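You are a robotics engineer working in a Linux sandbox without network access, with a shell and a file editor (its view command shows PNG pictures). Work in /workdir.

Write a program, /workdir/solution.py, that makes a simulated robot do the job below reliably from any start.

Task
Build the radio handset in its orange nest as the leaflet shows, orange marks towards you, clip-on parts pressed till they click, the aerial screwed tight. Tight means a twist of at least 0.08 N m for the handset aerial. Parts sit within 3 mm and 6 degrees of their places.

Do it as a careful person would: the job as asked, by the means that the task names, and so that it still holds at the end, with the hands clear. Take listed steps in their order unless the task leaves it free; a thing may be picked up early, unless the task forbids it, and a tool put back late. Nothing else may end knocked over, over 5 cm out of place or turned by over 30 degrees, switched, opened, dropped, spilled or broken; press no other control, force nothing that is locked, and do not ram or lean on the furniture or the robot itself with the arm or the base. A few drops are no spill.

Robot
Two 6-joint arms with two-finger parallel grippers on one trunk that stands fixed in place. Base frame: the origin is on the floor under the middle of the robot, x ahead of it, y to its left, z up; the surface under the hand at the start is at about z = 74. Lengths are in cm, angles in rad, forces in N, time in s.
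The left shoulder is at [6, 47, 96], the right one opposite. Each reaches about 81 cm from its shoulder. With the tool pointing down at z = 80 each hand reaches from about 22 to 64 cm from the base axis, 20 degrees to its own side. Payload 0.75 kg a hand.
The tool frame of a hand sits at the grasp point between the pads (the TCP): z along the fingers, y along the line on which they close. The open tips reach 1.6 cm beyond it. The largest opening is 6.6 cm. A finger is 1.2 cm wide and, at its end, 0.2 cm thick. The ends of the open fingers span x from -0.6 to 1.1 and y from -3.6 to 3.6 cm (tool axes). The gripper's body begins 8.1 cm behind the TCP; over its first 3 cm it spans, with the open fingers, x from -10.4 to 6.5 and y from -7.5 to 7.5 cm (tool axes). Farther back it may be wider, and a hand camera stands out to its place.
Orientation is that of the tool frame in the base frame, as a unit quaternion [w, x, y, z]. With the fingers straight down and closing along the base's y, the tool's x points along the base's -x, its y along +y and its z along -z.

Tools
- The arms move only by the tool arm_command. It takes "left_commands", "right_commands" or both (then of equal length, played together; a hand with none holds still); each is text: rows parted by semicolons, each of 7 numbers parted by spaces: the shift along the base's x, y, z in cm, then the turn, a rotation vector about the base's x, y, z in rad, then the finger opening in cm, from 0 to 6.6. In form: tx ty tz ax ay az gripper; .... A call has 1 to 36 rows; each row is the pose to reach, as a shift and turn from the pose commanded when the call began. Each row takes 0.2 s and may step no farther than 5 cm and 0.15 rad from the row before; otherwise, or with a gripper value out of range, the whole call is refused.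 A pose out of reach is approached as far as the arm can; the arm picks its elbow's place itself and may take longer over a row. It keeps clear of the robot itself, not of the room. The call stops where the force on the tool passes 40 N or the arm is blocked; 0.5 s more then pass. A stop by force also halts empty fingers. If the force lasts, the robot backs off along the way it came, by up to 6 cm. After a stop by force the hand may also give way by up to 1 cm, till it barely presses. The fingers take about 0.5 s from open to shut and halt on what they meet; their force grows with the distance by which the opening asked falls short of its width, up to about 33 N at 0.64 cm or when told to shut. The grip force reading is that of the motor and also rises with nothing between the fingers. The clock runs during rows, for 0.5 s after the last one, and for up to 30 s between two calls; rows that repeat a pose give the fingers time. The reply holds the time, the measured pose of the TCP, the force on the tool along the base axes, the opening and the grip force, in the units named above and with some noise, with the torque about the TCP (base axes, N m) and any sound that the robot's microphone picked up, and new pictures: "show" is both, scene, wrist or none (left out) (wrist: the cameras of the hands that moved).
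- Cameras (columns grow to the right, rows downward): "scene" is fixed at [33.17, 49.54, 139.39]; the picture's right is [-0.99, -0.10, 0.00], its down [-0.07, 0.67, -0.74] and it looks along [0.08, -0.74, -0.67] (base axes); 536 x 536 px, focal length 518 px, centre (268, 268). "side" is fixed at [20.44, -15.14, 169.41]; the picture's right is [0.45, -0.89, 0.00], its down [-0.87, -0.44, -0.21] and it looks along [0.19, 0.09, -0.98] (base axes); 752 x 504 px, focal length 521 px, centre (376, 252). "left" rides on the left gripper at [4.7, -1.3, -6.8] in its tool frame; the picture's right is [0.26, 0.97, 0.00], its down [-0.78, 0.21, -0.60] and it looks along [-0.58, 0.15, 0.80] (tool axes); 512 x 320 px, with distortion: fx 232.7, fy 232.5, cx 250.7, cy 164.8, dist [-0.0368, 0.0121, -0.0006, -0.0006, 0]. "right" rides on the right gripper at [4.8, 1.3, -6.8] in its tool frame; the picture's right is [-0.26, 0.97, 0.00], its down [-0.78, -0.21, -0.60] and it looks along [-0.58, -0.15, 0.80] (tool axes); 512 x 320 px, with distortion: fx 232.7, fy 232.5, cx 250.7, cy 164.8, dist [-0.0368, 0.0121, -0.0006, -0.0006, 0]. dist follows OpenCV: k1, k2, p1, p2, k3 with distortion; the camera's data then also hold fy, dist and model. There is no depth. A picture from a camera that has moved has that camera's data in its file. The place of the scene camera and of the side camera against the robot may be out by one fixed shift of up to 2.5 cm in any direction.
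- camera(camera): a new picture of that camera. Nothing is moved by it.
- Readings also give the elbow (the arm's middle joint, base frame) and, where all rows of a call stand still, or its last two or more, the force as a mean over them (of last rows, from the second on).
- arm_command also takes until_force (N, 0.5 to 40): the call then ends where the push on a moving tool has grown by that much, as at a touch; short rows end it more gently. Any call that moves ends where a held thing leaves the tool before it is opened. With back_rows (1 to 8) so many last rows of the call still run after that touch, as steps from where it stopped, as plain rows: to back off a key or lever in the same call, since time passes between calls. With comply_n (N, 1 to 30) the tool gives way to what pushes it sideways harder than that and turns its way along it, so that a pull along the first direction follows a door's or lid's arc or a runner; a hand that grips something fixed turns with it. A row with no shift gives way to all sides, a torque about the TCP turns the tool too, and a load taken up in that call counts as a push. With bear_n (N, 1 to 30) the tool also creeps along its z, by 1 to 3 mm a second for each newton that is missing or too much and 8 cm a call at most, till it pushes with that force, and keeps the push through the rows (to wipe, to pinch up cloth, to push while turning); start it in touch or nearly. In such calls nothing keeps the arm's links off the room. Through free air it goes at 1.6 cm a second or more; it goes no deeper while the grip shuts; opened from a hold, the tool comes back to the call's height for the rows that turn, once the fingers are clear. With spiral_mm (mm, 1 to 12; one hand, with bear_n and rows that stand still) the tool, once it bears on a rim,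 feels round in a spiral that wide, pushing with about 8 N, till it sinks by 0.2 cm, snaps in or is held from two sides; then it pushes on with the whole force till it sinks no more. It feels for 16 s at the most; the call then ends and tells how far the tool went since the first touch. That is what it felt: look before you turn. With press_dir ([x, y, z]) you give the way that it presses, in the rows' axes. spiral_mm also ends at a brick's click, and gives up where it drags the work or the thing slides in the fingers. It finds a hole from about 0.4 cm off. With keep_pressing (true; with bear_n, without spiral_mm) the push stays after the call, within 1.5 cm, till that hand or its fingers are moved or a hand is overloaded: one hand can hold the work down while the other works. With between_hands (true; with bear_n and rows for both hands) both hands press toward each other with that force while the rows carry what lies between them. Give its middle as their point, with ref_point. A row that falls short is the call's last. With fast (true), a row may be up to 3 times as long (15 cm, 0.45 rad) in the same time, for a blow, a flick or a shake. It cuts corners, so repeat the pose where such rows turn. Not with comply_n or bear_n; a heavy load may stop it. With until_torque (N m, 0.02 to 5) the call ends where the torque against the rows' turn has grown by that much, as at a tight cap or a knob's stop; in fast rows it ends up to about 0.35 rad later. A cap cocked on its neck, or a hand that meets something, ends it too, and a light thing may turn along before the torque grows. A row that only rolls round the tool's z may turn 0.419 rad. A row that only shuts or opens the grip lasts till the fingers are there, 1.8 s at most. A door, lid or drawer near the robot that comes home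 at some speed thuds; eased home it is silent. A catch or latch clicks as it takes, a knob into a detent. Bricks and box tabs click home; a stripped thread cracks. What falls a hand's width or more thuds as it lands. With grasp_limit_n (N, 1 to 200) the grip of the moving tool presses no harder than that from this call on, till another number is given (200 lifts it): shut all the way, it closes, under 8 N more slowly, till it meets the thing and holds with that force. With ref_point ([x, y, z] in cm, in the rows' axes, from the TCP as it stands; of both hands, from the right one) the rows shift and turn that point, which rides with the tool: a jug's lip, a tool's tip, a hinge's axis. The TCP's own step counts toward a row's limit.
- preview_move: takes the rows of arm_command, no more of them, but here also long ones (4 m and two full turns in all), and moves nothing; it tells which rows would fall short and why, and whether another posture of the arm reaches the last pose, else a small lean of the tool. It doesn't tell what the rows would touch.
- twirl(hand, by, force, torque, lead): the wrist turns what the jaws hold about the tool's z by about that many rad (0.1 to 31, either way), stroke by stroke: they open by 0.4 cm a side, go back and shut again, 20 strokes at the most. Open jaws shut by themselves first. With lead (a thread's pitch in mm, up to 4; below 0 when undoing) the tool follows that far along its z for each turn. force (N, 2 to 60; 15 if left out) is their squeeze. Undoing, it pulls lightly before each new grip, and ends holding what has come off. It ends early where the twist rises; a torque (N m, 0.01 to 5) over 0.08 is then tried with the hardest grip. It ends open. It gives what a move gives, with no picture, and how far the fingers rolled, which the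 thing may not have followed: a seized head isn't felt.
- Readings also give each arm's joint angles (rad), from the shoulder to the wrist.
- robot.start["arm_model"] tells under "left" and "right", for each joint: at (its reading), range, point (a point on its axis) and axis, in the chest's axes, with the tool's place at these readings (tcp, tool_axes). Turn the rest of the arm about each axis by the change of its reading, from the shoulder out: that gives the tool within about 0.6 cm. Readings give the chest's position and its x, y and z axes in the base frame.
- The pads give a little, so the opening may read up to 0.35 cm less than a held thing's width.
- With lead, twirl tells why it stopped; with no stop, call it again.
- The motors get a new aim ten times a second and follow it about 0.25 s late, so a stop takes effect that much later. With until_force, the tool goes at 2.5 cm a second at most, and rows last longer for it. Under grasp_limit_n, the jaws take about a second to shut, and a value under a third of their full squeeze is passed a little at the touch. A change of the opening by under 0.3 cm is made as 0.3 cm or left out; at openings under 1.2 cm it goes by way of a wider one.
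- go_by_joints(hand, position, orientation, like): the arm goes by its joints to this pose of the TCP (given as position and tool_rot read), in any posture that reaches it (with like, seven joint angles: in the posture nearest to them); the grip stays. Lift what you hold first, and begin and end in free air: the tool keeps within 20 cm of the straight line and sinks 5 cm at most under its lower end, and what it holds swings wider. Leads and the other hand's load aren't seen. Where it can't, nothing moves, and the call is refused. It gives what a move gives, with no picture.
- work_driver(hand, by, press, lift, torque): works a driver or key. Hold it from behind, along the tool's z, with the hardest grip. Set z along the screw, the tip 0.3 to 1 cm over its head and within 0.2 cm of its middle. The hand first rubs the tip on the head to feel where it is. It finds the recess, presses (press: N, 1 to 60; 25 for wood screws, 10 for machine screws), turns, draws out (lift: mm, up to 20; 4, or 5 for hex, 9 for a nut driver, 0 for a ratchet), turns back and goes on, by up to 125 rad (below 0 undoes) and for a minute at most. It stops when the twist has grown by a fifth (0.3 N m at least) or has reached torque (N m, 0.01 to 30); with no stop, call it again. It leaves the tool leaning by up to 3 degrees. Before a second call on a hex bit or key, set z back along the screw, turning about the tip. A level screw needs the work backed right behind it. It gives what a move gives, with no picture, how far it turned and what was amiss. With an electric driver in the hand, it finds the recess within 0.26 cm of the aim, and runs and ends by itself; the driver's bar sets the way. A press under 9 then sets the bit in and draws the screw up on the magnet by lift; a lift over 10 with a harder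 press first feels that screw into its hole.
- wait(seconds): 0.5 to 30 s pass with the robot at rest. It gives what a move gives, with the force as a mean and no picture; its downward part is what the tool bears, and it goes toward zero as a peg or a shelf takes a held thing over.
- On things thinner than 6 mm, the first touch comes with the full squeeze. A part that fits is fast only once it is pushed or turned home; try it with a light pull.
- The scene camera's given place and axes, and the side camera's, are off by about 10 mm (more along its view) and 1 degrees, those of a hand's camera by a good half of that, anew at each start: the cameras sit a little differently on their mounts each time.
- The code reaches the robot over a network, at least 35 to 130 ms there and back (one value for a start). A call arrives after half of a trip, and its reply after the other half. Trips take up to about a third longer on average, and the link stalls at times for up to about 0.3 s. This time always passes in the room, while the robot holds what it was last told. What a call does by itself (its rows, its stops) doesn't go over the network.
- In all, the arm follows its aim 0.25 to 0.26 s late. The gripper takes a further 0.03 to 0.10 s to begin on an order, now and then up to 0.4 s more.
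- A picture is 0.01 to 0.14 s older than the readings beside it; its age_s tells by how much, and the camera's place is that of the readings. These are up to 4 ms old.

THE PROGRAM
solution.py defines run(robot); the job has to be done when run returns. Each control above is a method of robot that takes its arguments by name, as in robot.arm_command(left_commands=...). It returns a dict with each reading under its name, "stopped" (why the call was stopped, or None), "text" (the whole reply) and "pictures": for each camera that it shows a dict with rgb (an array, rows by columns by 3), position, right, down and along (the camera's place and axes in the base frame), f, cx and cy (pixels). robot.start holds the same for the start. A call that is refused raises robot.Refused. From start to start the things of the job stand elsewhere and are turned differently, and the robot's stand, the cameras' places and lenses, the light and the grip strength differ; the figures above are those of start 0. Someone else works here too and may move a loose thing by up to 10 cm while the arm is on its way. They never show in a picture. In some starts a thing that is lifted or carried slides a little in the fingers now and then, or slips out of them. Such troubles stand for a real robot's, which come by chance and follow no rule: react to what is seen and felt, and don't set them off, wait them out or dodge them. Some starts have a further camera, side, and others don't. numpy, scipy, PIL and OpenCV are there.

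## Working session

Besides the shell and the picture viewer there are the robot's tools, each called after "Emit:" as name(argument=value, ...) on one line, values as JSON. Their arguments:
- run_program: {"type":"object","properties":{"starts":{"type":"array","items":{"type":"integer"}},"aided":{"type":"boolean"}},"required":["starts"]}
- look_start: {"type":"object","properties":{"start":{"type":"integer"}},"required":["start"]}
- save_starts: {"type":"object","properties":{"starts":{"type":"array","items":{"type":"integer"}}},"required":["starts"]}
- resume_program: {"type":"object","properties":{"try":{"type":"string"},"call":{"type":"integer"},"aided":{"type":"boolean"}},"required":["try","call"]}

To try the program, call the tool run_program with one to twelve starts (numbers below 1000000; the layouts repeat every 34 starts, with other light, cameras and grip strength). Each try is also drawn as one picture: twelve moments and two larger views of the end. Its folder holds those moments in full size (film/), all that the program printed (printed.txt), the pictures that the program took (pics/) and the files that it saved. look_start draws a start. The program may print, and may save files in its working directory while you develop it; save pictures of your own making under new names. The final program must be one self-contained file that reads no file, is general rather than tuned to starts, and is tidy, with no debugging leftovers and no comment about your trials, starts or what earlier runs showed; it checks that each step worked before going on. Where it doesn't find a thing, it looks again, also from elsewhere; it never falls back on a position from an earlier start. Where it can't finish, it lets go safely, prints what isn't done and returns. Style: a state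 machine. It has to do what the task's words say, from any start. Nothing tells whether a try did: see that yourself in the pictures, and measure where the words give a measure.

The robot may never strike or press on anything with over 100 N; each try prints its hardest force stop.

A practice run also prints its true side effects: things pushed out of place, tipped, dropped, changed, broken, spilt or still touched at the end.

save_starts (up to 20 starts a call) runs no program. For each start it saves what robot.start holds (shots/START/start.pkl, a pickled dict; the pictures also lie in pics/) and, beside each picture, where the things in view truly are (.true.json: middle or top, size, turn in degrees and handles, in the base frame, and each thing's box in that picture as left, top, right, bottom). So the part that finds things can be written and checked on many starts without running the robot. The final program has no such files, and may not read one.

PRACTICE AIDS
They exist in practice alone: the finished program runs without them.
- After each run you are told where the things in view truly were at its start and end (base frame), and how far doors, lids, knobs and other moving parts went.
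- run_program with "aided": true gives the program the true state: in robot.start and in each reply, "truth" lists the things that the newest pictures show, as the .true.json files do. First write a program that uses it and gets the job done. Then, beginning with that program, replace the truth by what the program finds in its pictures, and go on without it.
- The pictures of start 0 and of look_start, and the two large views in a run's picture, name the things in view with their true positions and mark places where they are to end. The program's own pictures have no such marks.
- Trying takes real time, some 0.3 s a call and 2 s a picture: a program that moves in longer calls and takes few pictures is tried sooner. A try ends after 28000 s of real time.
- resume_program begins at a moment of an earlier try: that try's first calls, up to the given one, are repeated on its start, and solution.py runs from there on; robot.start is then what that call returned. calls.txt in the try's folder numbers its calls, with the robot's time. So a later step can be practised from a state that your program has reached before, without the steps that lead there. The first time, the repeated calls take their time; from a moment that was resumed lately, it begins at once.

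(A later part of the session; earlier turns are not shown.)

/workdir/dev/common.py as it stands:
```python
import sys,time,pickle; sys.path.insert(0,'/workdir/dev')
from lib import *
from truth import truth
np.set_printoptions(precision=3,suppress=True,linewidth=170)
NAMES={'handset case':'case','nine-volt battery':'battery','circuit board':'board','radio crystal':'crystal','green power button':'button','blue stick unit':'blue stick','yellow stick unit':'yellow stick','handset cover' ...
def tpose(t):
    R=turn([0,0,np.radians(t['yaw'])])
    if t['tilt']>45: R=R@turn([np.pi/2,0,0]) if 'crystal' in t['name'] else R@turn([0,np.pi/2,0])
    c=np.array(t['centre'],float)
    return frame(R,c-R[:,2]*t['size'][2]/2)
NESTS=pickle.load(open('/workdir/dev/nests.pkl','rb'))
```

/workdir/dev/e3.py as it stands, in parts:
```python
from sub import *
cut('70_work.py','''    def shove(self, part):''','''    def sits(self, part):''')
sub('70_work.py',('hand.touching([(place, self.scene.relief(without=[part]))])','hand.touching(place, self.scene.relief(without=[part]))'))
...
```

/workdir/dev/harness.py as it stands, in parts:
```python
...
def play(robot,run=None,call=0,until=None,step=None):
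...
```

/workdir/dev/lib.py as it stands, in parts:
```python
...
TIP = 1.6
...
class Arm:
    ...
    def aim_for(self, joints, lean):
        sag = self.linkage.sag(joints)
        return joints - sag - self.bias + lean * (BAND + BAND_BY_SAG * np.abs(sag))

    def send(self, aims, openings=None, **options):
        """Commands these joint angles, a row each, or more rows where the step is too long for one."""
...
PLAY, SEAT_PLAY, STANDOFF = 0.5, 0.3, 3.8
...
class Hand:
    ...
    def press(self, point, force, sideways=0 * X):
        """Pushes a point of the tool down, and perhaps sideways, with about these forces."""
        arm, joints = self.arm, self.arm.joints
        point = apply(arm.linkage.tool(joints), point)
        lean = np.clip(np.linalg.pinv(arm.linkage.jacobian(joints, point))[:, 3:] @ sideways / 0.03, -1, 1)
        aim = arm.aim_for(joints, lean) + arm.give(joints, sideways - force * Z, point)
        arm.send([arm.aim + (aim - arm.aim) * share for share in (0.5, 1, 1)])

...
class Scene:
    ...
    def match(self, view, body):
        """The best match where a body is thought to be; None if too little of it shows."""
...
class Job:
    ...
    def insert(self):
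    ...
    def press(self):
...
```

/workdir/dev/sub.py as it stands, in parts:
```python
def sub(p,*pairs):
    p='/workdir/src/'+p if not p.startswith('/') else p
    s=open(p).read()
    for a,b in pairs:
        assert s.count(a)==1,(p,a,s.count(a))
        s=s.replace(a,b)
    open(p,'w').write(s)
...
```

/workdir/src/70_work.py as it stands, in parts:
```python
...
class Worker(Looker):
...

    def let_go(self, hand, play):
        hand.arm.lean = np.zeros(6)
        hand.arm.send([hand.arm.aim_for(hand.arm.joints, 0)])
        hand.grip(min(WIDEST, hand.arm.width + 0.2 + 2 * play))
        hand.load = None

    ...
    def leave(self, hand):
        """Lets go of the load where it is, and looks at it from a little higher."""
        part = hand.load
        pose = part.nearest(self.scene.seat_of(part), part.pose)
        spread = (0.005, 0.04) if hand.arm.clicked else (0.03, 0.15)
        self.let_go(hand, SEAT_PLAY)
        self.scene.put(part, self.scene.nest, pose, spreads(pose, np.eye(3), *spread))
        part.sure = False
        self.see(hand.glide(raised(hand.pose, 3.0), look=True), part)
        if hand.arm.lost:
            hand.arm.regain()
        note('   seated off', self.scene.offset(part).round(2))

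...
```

```bash
cd /workdir; for r in 040_start87 049_start107 049_start114; do echo "=== $r"; n=$(grep -n "heard: .*pop" runs/$r/replies.txt | head -1 | cut -d: -f1); sed -n $((n-58)),$((n+25))p runs/$r/replies.txt | grep "^#\|_position\|_force\|heard\|torque\|_width" | grep -v gripper | cut -c1-120; done; sed -n 322,345p runs/049_start107/notes.txt | cut -c1-150;  sed -n 226,245p runs/049_start114/notes.txt | cut -c1-150
```

```text
=== 040_start87
# 210 arm_command {} 
left_position: [30.11, 43.51, 101.14]
left_wrist_force: [0.8, -0.5, -0.3]
left_ft_torque: [-0.01, -0.01, 0.03]
left_width: 3.29
right_position: [46.86, 1.19, 78.61]
right_wrist_force: [-2.8, -2.2, 22.7]
right_ft_torque: [0.48, -0.03, -0.28]
right_width: 2.48
# 211 arm_command {} 
left_position: [30.11, 43.51, 101.14]
left_wrist_force: [1.1, -0.4, -0.6]
left_ft_torque: [0.0, 0.03, 0.07]
left_width: 3.29
right_position: [46.8, 1.13, 78.49]
right_wrist_force: [-6.6, -4.5, 28.0]
right_ft_torque: [0.65, 0.23, -0.26]
right_width: 2.48
heard: snap
# 212 arm_command {} 
left_position: [30.11, 43.51, 101.14]
left_wrist_force: [0.8, -0.4, 0.1]
left_ft_torque: [-0.01, -0.03, 0.03]
left_width: 3.29
right_position: [46.81, 1.19, 78.63]
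right_wrist_force: [-7.1, -8.1, 3.9]
right_ft_torque: [-0.01, 0.01, -0.12]
right_width: 2.48
heard: pop
# 213 arm_command {'grasp_limit_n': 200.0} 
left_position: [30.11, 43.51, 101.14]
left_wrist_force: [0.0, -0.8, 0.4]
left_ft_torque: [-0.04, -0.03, 0.04]
left_width: 3.29
right_position: [46.84, 1.19, 78.7]
right_wrist_force: [-8.4, -6.8, 3.1]
right_ft_torque: [0.07, 0.1, -0.09]
right_width: 3.29
# 214 arm_command {'show': 'wrist'} 
left_position: [30.11, 43.51, 101.15]
=== 049_start107
# 177 arm_command {} 
left_position: [49.75, 6.31, 78.43]
left_wrist_force: [-2.6, 3.9, 15.9]
left_ft_torque: [-0.06, -0.4, -0.14]
left_width: 2.48
right_position: [29.69, -42.52, 101.09]
right_wrist_force: [-0.4, -0.7, 0.6]
right_ft_torque: [-0.01, 0.04, 0.0]
right_width: 6.5
# 178 arm_command {} 
left_position: [49.75, 6.33, 78.32]
left_wrist_force: [1.8, -1.8, 20.7]
left_ft_torque: [0.68, -0.43, 0.42]
left_width: 2.52
right_position: [29.69, -42.52, 101.09]
right_wrist_force: [0.2, 0.6, 0.0]
right_ft_torque: [-0.01, 0.01, 0.01]
right_width: 6.5
heard: snap
# 179 arm_command {} 
left_position: [49.83, 6.31, 78.52]
left_wrist_force: [-3.7, 6.0, 1.1]
left_ft_torque: [-0.08, -0.07, -0.13]
left_width: 2.48
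right_position: [29.69, -42.52, 101.09]
right_wrist_force: [0.2, 0.9, 0.2]
right_ft_torque: [-0.04, 0.0, -0.01]
right_width: 6.5
heard: pop
# 180 arm_command {'grasp_limit_n': 200.0} 
left_position: [49.83, 6.33, 78.52]
left_wrist_force: [0.8, -1.1, -0.6]
left_ft_torque: [-0.06, 0.06, -0.09]
left_width: 3.27
right_position: [29.69, -42.52, 101.09]
right_wrist_force: [-0.4, 0.4, 0.3]
right_ft_torque: [-0.03, 0.02, 0.02]
right_width: 6.5
# 181 arm_command {'show': 'wrist'} 
left_position: [49.74, 6.37, 81.29]
=== 049_start114
# 122 arm_command {} 
left_position: [30.02, 43.12, 101.08]
left_wrist_force: [-1.0, -0.2, 0.0]
left_ft_torque: [0.01, -0.03, 0.0]
left_width: 6.61
right_position: [45.74, -7.35, 78.73]
right_wrist_force: [2.4, 2.8, 21.8]
right_ft_torque: [-0.18, -0.39, -0.07]
right_width: 1.19
# 123 arm_command {} 
left_position: [30.02, 43.12, 101.08]
left_wrist_force: [-0.5, -0.3, -0.7]
left_ft_torque: [0.0, 0.03, 0.0]
left_width: 6.61
right_position: [45.77, -7.32, 78.7]
right_wrist_force: [2.0, 1.5, 26.2]
right_ft_torque: [-0.24, -0.52, 0.01]
right_width: 1.19
heard: snap
# 124 arm_command {} 
left_position: [30.02, 43.12, 101.08]
left_wrist_force: [-0.6, -0.2, 0.9]
left_ft_torque: [0.0, -0.01, -0.02]
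left_width: 6.61
right_position: [45.85, -7.27, 78.85]
right_wrist_force: [-3.0, -4.0, 2.8]
right_ft_torque: [-0.07, -0.07, -0.15]
right_width: 1.19
heard: pop
# 125 arm_command {'grasp_limit_n': 200.0} 
left_position: [30.02, 43.12, 101.08]
left_wrist_force: [-0.2, -0.2, -0.9]
left_ft_torque: [0.0, -0.02, -0.02]
left_width: 6.61
right_position: [45.82, -7.21, 78.84]
right_wrist_force: [-2.5, -2.0, 0.8]
right_ft_torque: [-0.11, -0.06, -0.01]
right_width: 1.97
# 126 arm_command {'show': 'wrist'} 
left_position: [30.02, 43.12, 101.08]
   seated off [ 0.   -0.    0.   -0.06  0.02  0.03]
== VERIFY blue stick call 181 t 606 cpu 218
>> The blue stick is fitted.
   truth [51.7, 6.2, 78.7] -180.0 0
== REVIEW blue stick call 181 t 606 cpu 218
   [v182]
   review nest:0.80 board:0.83 cover:0.89 blue stick:0.74 case:0.55 yellow stick:0.73 crystal:0.59 button:0.47
== PRESS_AGAIN blue stick call 182 t 610 cpu 221
   push 0.7 -16.0
   landed [0.02 0.15 0.13]
   press 14 [-0.01  0.18  0.02] [ 5.2 -4.4 14.1] False
   HEARD snap
   press 21 [-0.02  0.19 -0.07] [ 2.3 -2.7 21. ] True
== LOCATE yellow stick call 187 t 623 cpu 221
   [v188]
   see board:0.70 nest:0.71 case:0.64 yellow stick:0.80 cover:0.89 aerial:0.99 button:0.48 | [ 0.   -0.    0.    0.02 -0.    0.01]
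   inspect yellow stick 0.8 0.79 0.65 [ 0.   -0.01  0.    0.02 -0.03  0.  ]
== PLAN yellow stick call 188 t 628 cpu 224
   plan yellow stick [('right', 0.3, 0), ('right', 4.6, 45)]
== PICK yellow stick call 188 t 628 cpu 231
   [v190]
   see nest:0.82 case:0.68 blue stick:0.75 board:0.57 yellow stick:0.86 blue cap:0.97 button:0.61 cover:0.99 | [-0.    0.    0.    0.01 -0.01  0.01]
   miss [0.01 0.02 0.01]
   width 2.48 of 2.6 miss [0.09 0.13 0.05] 33.1
== VERIFY crystal call 126 t 485 cpu 186
>> The crystal is fitted.
   truth [47.8, -8.0, 77.8] 89.0 0
== REVIEW crystal call 126 t 485 cpu 186
   [v127]
   review board:0.81 nest:0.82 cover:0.91 case:0.69 button:0.94 crystal:0.69 blue stick:0.54
== PRESS_AGAIN crystal call 127 t 490 cpu 188
   push 0.2 -8.0
   landed [0.05 0.02 0.05]
   press 14 [-0.07 -0.12 -0.05] [-4.4 -4.2 12.1] False
   press 21 [-0.08 -0.09 -0.08] [ 5.5  4.2 19.2] False
   HEARD snap
   press 27 [-0.09 -0.08 -0.16] [ 8.7  8.9 27.4] True
== LOCATE button call 133 t 502 cpu 189
   [v134]
   see button:0.91 blue cap:0.98 | [-0.   -0.   -0.    0.01 -0.01 -0.01]
   inspect button 0.91 0.69 0.29 [-0.01 -0.    0.    0.02 -0.04 -0.03]
== PLAN button call 134 t 507 cpu 190
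   plan button [('left', 1.2, 0), ('left', 5.6, 45)]
== PICK button call 134 t 507 cpu 198
```

```bash
cd /workdir; cat dev/harness.py; cat dev/sub.py; cat build.sh
```

```text
import sys,os; sys.path.insert(0,'/workdir/dev')
from common import *
import lib,traceback,builtins
def _note(*w):
    with open('notes.txt','a') as f: print(*w,file=f)
lib.note=note=_note
lib.print=lambda *w:(_note('>>',*w),builtins.print(*w) if 'fitted.' not in w[0] else None)
class Tap:
    def __init__(s,robot,n=0,start=None): s._r=robot;s.n=n;s.start=start or robot.start;s.Refused=robot.Refused;s.truth={};s.t=0;s.grab(robot.start)
    def grab(s,r):
        s.t=r.get('t',s.t)
        for t in r.get('truth') or []:
            if t['name'] in NAMES: s.truth[NAMES[t['name']]]=t
    def __getattr__(s,k):
        f=getattr(s._r,k)
        def g(**a):
            try: r=f(**a)
            except s.Refused as e: s.n+=1;note('   REFUSED',e);raise
            s.n+=1;s.grab(r)
            with open('replies.txt','a') as f_: print('#',s.n,k,{x:y for x,y in a.items() if 'commands' not in x},'\n'+'\n'.join(l for l in r['text'].split('\n') if not l.startswith(('chest','truth')))[:1500],file=f_)
            with open('bat.txt','a') as f_:
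                tr={NAMES.get(t['name']):t for t in r.get('truth') or []}
                if 'case' in tr: print(s.n,round(s.t,1),k[:4],*[(*tr[n]['centre'],tr[n]['yaw'],tr[n]['tilt']) for n in('case','battery') if n in tr],file=f_)
            if r.get('stopped'): note('   STOP',r['stopped'][:90])
            if r.get('heard'): note('   HEARD',r['heard'])
            return r
        return g
SHAPES={'nest':nest_shape(),**{p.name:p.shape for p in kit()}}
def save(job,step,tag):
    ids={id(b.shape):b.name for b in job.scene.named.values()};ids[id(job.robot)]='robot';ids.update({id(h.arm.reply):'reply' for h in job.worker.hands.values()})
    class P(pickle.Pickler):
        def persistent_id(s,o): return ids.get(id(o))
    with open(f'ck_{tag}.pkl','wb') as f: P(f).dump((job,step.name,job.robot.truth))
def load(path,robot):
    class U(pickle.Unpickler):
        def persistent_load(s,k): return robot if k=='robot' else robot._r.start if k=='reply' else SHAPES[k]
    job,step,tr=U(open(path,'rb')).load()
    for p in [Body('nest',SHAPES['nest'],2,(UPRIGHT,)),*kit()]:
        b=job.scene.named[p.name]
        for k,v in p.__dict__.items():
            if k in('seat','entry','holds','slack','faint','clear_share') or k not in b.__dict__: b.__dict__[k]=v
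    job.__dict__.setdefault('recoveries',0);job.__dict__.setdefault('tight',False);job.__dict__.setdefault('dead_ends',0);job.__dict__.setdefault('failed_picks',0);job.scene.nest.fitted=True;job.__dict__.setdefault('unclipped',[]);[(h.arm.__dict__.setdefault('popped',False),h.__dict__.setdefault('load_shares',[])) for h in job.worker.hands.values()]
    robot.truth={**tr,**robot.truth};return job,Step[step]
TAP=[None]
_take=Scene.take_in
def take_in(self,view,only=None):
    pri={b.name:view.sees(b) for b in self.others(view,None)}
    m=_take(self,view,only)
    if TAP[0]:
        pickle.dump(dict(joints=view.joints,side=view.hand.side,mount=view.hand.calibration.mount,width=view.width,cam=view.pose,prior=pri,post={b.name:view.sees(b) for b in self.others(view,None)},merits={b.name:x for b,x in m.items()},held=view.hand.load and view.hand.load.name,meta=view.meta),open('v%03d.pkl'%view.call,'wb'))
        note('   [v%03d]'%view.call)
    return m
Scene.take_in=take_in
_init=HandView.__init__
def init(self,picture,hand,width): _init(self,picture,hand,width);self.meta={k:v for k,v in picture.items() if k!='rgb'};self.call=TAP[0].n if TAP[0] else 0
HandView.__init__=init
def versus(job):
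    out=[]
    for p in job.scene.parts:
        t=job.robot.truth.get(p.name)
        if t and p.known: out.append('%s %s'%(p.name,(p.middle-t['centre']).round(1)))
        else: out.append(p.name+' ?')
    note('   vs truth',' '.join(out))
def play(robot,run=None,call=0,until=None,step=None):
    if run:
        src=f'/workdir/runs/{run}';robot=Tap(robot,call,pickle.load(open(src+'/start.pkl','rb')));job,at=load(f'{src}/ck_{call}.pkl',robot)
    else:
        robot=Tap(robot);job,at=Job(robot),Step.SURVEY
    step=Step[step] if step else at
    pickle.dump(robot.start,open('start.pkl','wb'));TAP[0]=robot
    while step is not Step.DONE:
        if step.name!='CHOOSE': note('==',step.name,job.part.name if job.part else '','call',robot.n,'t',round(robot.t),'cpu',round(time.process_time()))
        if step.name not in('PLAN','VERIFY'): save(job,step,robot.n)
        if until and until(job,step): break
        before=step
        try: step=job.advance(step)
        except Exception: note(traceback.format_exc());builtins.print('CRASH',traceback.format_exc()[-200:]);return
        if before.name=='SURVEY': versus(job)
        if before.name=='VERIFY' and (t:=robot.truth.get(job.part.name)): note('   truth',t['centre'],t['yaw'],t['tilt'])
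def sub(p,*pairs):
    p='/workdir/src/'+p if not p.startswith('/') else p
    s=open(p).read()
    for a,b in pairs:
        assert s.count(a)==1,(p,a,s.count(a))
        s=s.replace(a,b)
    open(p,'w').write(s)
def cut(p,a,b,new=''):
    p='/workdir/src/'+p if not p.startswith('/') else p
    s=open(p).read();assert s.count(a)==1,(a,s.count(a));i=s.index(a);j=s.index(b,i+1) if b else len(s)
    open(p,'w').write(s[:i]+new+s[j:])
#!/bin/bash
# usage: build.sh [final|dev] ; always writes dev/lib.py and tmp/final.py (notes stripped)
cd /workdir
python3 - "$@" <<'P'
import glob,sys,re
txt='\n\n\n'.join(open(f).read().strip('\n') for f in sorted(glob.glob('src/*.py')))+'\n'
open('dev/lib.py','w').write(txt)
fin=txt.replace("def note(*words):\n    print(*words)\n\n\n","")
fin=re.sub(r'(?m)^ *(if not part.known: )?note\(.*\)\n','',fin)
fin=re.sub(r'(?m)^.*# DEV\n','',fin)
assert 'note(' not in fin
compile(fin,'final','exec');open('tmp/final.py','w').write(fin)
if sys.argv[1:]==['final']: open('solution.py','w').write(fin)
if sys.argv[1:]==['dev']: open('solution.py','w').write("import sys; sys.path.insert(0,'/workdir/dev')\nfrom harness import *\ndef run(robot): play(robot)\n")
P
```

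```bash
cd /workdir; cat > dev/clk.py <<'P'
import glob,re,sys,collections
rows=collections.defaultdict(list)
for f in sorted(glob.glob('/workdir/runs/0[4-9]*/notes.txt')):
    run=f.split('/')[-2];part=None;heard=False;step=None;last=None
    for l in open(f):
        m=re.match(r'== (\w+) (.*) call',l)
        if m:
            if step in('INSERT','PRESS','PRESS_AGAIN') and last and not last[1]: rows[part].append('%s:%s-%s'%(run[:3]+run[9:],step[0],last[0]))
            step,part=m.group(1),m.group(2);last=None;continue
        m=re.match(r'   (press \d+|peck) .*\[\s*(\S+)\s+(\S+)\s+(\S+?)\s*\] (True|False)',l)
        if m:
            if last and last[1]: continue
            last=(round(float(m.group(4))),m.group(5)=='True')
            if last[1]: rows[part].append('%s:%s%s'%(run[:3]+run[9:],'' if step=='INSERT' else 'P',last[0]))
for p,v in rows.items():
    if p not in('case','battery','aerial'): print(p,' '.join(v),'\n')
P
python3 dev/clk.py
```

```text
board 040112:15 04071:19 04072:15 04087:20 04476:15 04484:21 04488:21 04490:16 04495:13 04497:21 049103:15 049107:21 049111:19 049114:20 049128:14 049130:15 053109:16 053111:20 053113:20 053114:16 053116:14 053128:13 

crystal 040112:I-36 040112:I-17 040112:I-35 040112:I-34 040112:17 04071:14 04072:15 04087:I-33 04087:15 04476:I-23 04476:16 04484:17 04488:I-34 04488:20 04490:I-33 04490:15 04495:14 04497:I-31 04497:19 049103:I-32 049103:15 049107:I-33 049107:15 049111:20 049114:I-32 049114:26 049114:P27 049128:I-32 049128:I-22 049128:I-3 049128:I-3 049128:I-3 049130:I-33 049130:14 053109:I-33 053109:15 053111:15 053113:I-32 053113:15 053114:I-32 053114:18 053116:I-33 053116:I-34 053116:20 053128:I-32 053128:32 053128:P-33 053128:P-36 

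button 040112:12 04071:8 04072:7 04087:15 04476:9 04484:I-11 04484:6 04490:6 04495:8 04497:14 049103:9 049107:8 049111:8 049114:14 049130:8 053109:4 053111:6 053113:I-9 053113:8 053114:15 053116:7 053128:16 

blue stick 040112:14 04071:20 04072:21 04087:21 04476:I-34 04476:P-38 04476:15 04484:21 04490:20 04495:21 04497:22 049103:21 049107:21 049107:P21 049111:21 049114:22 049130:21 053109:20 053111:20 053113:19 053114:20 053116:21 053128:16 

yellow stick 040112:16 04071:20 04072:I-34 04072:P20 04087:28 04087:P-36 04087:P-34 04087:P-32 04087:P19 04476:20 04484:23 04490:13 04495:20 04497:16 049103:18 049107:15 049111:14 049114:22 049130:20 053109:19 053111:24 053113:19 053114:20 053116:23 053128:20 

cover 040112:22 04071:20 04072:28 04087:34 04476:22 04484:21 04490:21 04495:21 04497:23 049103:18 049107:20 049111:21 049114:19 049130:I-32 049130:P24 053109:28 053111:21 053113:I-33 053113:P26 053114:27 053116:22 053128:25 

lens 040112:16 04071:14 04072:17 04087:20 04476:14 04484:12 04490:15 04495:14 04497:21 049103:16 049107:15 049114:14 049130:19 053109:21 053111:15 053113:15 053114:15 053116:15 053128:19 

blue cap 040112:12 04071:11 04072:11 04087:11 04476:15 04484:12 04490:13 04495:16 04497:13 049103:15 049107:6 049114:12 049130:15 053109:15 053111:14 053113:15 053114:15 053116:12 053128:15 

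yellow cap 040112:14 04071:13 04072:14 04087:14 04476:13 04484:11 04490:14 04495:15 04497:12 049103:13 049107:14 049114:I-21 049114:P-37 049114:I-26 049114:P-2 049130:13 053109:14 053111:15 053113:15 053114:12 053116:14 053128:15 
```

```bash
cd /workdir; cat > solution.py <<'P'
import sys; sys.path.insert(0,'/workdir/dev')
from harness import *
def run(robot): play(robot,'053_start128',117,until=lambda j,s:s.name in('LOCATE','PRESS_AGAIN'))
P
```

```text
(no output)
```

Emit:
resume_program(try="053_start128", call=117, aided=true)

```text
start 128: the program ran to its end; ended at 439 s after 4 calls; force stops 0; side effects: none; picture: runs/054_start128/film.png
truly, at the start (base frame, cm): handset case middle [42.9, 21.4, 74.8], turned -143.0 degrees; nine-volt battery middle [35.2, 8.5, 74.8], turned -85.0 degrees; circuit board middle [47.5, 11.0, 74.8], turned -1.0 degrees; radio crystal middle [53.2, -21.4, 74.4], turned 31.0 degrees; green power button middle [40.3, -13.1, 74.6], turned -100.0 degrees; blue stick unit middle [32.0, -7.8, 75.3], turned 92.0 degrees; yellow stick unit middle [35.4, -0.3, 75.3], turned 15.0 degrees; handset cover middle [61.0, -3.7, 76.0], turned -90.0 degrees; handset aerial middle [57.7, -18.4, 78.5], turned -117.0 degrees; red lamp lens middle [29.6, 9.6, 74.7], turned 35.0 degrees; blue thumb cap middle [39.4, -19.3, 74.7], turned -36.0 degrees; yellow thumb cap middle [44.7, -22.8, 74.7], turned -137.0 degrees; new white gear middle [40.2, 35.5, 75.1], turned -90.0 degrees
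truly, at the end (base frame, cm): handset case middle [46.7, -3.0, 75.4], turned -90.0 degrees; nine-volt battery middle [46.6, -3.1, 75.8], turned -90.0 degrees; circuit board middle [46.7, -3.0, 76.6], turned -90.0 degrees; radio crystal middle [47.8, -3.0, 77.8], turned 89.0 degrees; green power button middle [40.3, -13.1, 74.6], turned -100.0 degrees; blue stick unit middle [32.0, -7.8, 75.3], turned 92.0 degrees; yellow stick unit middle [35.4, -0.3, 75.3], turned 15.0 degrees; handset cover middle [61.0, -3.7, 76.0], turned -90.0 degrees; handset aerial middle [57.7, -18.4, 78.5], turned -117.0 degrees; red lamp lens middle [29.6, 9.6, 74.7], turned 35.0 degrees; blue thumb cap middle [39.4, -19.3, 74.7], turned -36.0 degrees; yellow thumb cap middle [44.7, -22.8, 74.7], turned -137.0 degrees; clear bridge middle [47.2, 52.0, 79.1], turned -90.0 degrees; new white gear middle [40.2, 35.5, 75.1], turned -90.0 degrees; blue gear middle [47.2, 52.0, 76.8], turned -90.0 degrees; orange gear middle [47.2, 49.2, 75.9], turned -90.0 degrees
```

```bash
cd /workdir; cat runs/054_start128/notes.txt | cut -c1-200; grep "^#\|right_position\|right_wrist_force\|heard\|right_width" runs/054_start128/replies.txt
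```

```text
== RELEASE crystal call 117 t 430 cpu 2
   HEARD pop
   [v120]
   see nest:0.81 board:0.66 case:0.75 cover:0.82 crystal:0.69 | [ 0.   -0.   -0.   -0.02 -0.01 -0.  ]
   seated off [ 0.   -0.   -0.   -0.03 -0.01 -0.  ]
== VERIFY crystal call 120 t 434 cpu 3
>> The crystal is fitted.
   truth [47.8, -3.0, 77.8] 89.0 0
== REVIEW crystal call 120 t 434 cpu 3
   [v121]
   review board:0.79 nest:0.76 cover:0.90 case:0.62 blue stick:0.80 crystal:0.63
== PRESS_AGAIN crystal call 121 t 439 cpu 5
# 118 arm_command {} 
right_position: [45.64, -2.55, 78.53]
right_wrist_force: [1.3, 3.0, -0.7]
right_width: 1.18
heard: pop
# 119 arm_command {'grasp_limit_n': 200.0} 
right_position: [45.59, -2.48, 78.57]
right_wrist_force: [2.8, 3.6, 0.7]
right_width: 1.97
# 120 arm_command {'show': 'wrist'} 
right_position: [45.57, -2.59, 81.5]
right_wrist_force: [5.4, 8.8, -6.5]
right_width: 1.97
# 121 arm_command {'show': 'wrist'} 
right_position: [43.09, -3.6, 87.45]
right_wrist_force: [-10.9, -14.0, -0.8]
right_width: 6.58
```

```bash
cd /workdir/dev; python3 - <<'P'
from sub import *
sub('70_work.py',('''    def let_go(self, hand, play):
        hand.arm.lean = np.zeros(6)
        hand.arm.send([hand.arm.aim_for(hand.arm.joints, 0)])
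''','''    def let_go(self, hand, play, bearing=0.0):
        """Opens the fingers with the arm at ease, or still bearing down a little, lest it pull a clip open as it springs back."""
        hand.arm.lean = np.zeros(6)
        hand.press(TIP * Z, bearing)
'''),
('''        self.let_go(hand, SEAT_PLAY)
''','''        self.let_go(hand, SEAT_PLAY, 8.0 * hand.arm.clicked)
'''))
P
cd ..; ./build.sh; grep -n "clicked" src/*.py
```

```text
src/40_arm.py:95:        self.clicked, self.popped, self.lost = False, False, True
src/40_arm.py:105:        self.clicked |= any(word in str(reply.get('heard')) for word in ('snap', 'click'))
src/70_work.py:198:        note('   peck', seeker.wanted.round(2), first.round(2), hand.miss(goal, foot).round(2), hand.arm.force, hand.arm.clicked, hand.arm.width)
src/70_work.py:206:        hand.arm.clicked = False
src/70_work.py:220:                if part.joint == 'clip' and (sunk and slide < 0.32 or hand.arm.clicked):
src/70_work.py:241:            if hand.arm.clicked or miss[2] < -0.35 or np.linalg.norm((miss - start)[:2]) > most_slide:
src/70_work.py:244:            note('   press', force, hand.miss(goal, point).round(2), hand.arm.force, hand.arm.clicked)
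src/70_work.py:245:        return hand.arm.clicked
src/70_work.py:307:        spread = (0.005, 0.04) if hand.arm.clicked else (0.03, 0.15)
src/70_work.py:308:        self.let_go(hand, SEAT_PLAY, 8.0 * hand.arm.clicked)
src/80_build.py:133:            if not (self.hand.holding and self.hand.arm.clicked):
src/80_build.py:135:        self.home = self.part.joint == 'loose' or self.part.joint == 'clip' and self.hand.arm.clicked
src/80_build.py:155:            if not self.hand.arm.clicked:
src/80_build.py:158:        self.home = self.hand.arm.clicked
src/80_build.py:184:        self.hand.arm.clicked = False
src/80_build.py:186:        if self.hand.arm.clicked:
```

Emit:
resume_program(try="053_start128", call=117, aided=true)

```text
start 128: the program ran to its end; ended at 439 s after 4 calls; force stops 0; side effects: none; picture: runs/055_start128/film.png
truly, at the start (base frame, cm): handset case middle [42.9, 21.4, 74.8], turned -143.0 degrees; nine-volt battery middle [35.2, 8.5, 74.8], turned -85.0 degrees; circuit board middle [47.5, 11.0, 74.8], turned -1.0 degrees; radio crystal middle [53.2, -21.4, 74.4], turned 31.0 degrees; green power button middle [40.3, -13.1, 74.6], turned -100.0 degrees; blue stick unit middle [32.0, -7.8, 75.3], turned 92.0 degrees; yellow stick unit middle [35.4, -0.3, 75.3], turned 15.0 degrees; handset cover middle [61.0, -3.7, 76.0], turned -90.0 degrees; handset aerial middle [57.7, -18.4, 78.5], turned -117.0 degrees; red lamp lens middle [29.6, 9.6, 74.7], turned 35.0 degrees; blue thumb cap middle [39.4, -19.3, 74.7], turned -36.0 degrees; yellow thumb cap middle [44.7, -22.8, 74.7], turned -137.0 degrees; new white gear middle [40.2, 35.5, 75.1], turned -90.0 degrees
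truly, at the end (base frame, cm): handset case middle [46.6, -3.0, 75.4], turned -90.0 degrees; nine-volt battery middle [46.6, -3.1, 75.8], turned -90.0 degrees; circuit board middle [46.6, -3.0, 76.6], turned -90.0 degrees; radio crystal middle [47.7, -3.0, 77.8], turned 89.0 degrees; green power button middle [40.3, -13.1, 74.6], turned -100.0 degrees; blue stick unit middle [32.0, -7.8, 75.3], turned 92.0 degrees; yellow stick unit middle [35.4, -0.3, 75.3], turned 15.0 degrees; handset cover middle [61.0, -3.7, 76.0], turned -90.0 degrees; handset aerial middle [57.7, -18.4, 78.5], turned -117.0 degrees; red lamp lens middle [29.6, 9.6, 74.7], turned 35.0 degrees; blue thumb cap middle [39.4, -19.3, 74.7], turned -36.0 degrees; yellow thumb cap middle [44.7, -22.8, 74.7], turned -137.0 degrees; red thumb nut middle [47.2, 52.0, 80.3], turned -90.0 degrees; clear bridge middle [47.2, 52.0, 79.1], turned -90.0 degrees; new white gear middle [40.2, 35.5, 75.1], turned -90.0 degrees; green gear middle [47.2, 45.9, 76.2], turned -90.0 degrees
```

```bash
cd /workdir; cat runs/055_start128/notes.txt | cut -c1-200; grep "^#\|right_position\|right_wrist_force\|heard\|right_width" runs/055_start128/replies.txt
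```

```text
== RELEASE crystal call 117 t 430 cpu 3
   HEARD pop
   [v120]
   see nest:0.81 board:0.67 case:0.68 cover:0.82 crystal:0.54 | [-0.   -0.   -0.   -0.01  0.01  0.  ]
   seated off [-0.   -0.   -0.   -0.02  0.02 -0.  ]
== VERIFY crystal call 120 t 435 cpu 4
>> The crystal is fitted.
   truth [47.7, -3.0, 77.8] 89.0 0
== REVIEW crystal call 120 t 435 cpu 4
   [v121]
   review board:0.85 nest:0.76 case:0.69 blue stick:0.81 yellow stick:0.74 crystal:0.85 button:0.96
== PRESS_AGAIN crystal call 121 t 439 cpu 6
# 118 arm_command {} 
right_position: [45.62, -2.56, 78.48]
right_wrist_force: [2.1, 6.4, 8.0]
right_width: 1.18
heard: pop
# 119 arm_command {'grasp_limit_n': 200.0} 
right_position: [45.5, -2.42, 78.51]
right_wrist_force: [1.0, -0.3, 7.7]
right_width: 1.95
# 120 arm_command {'show': 'wrist'} 
right_position: [45.52, -2.39, 81.49]
right_wrist_force: [5.8, 10.4, -5.2]
right_width: 1.97
# 121 arm_command {'show': 'wrist'} 
right_position: [44.65, -6.55, 87.61]
right_wrist_force: [7.2, 9.2, -3.2]
right_width: 6.58
```

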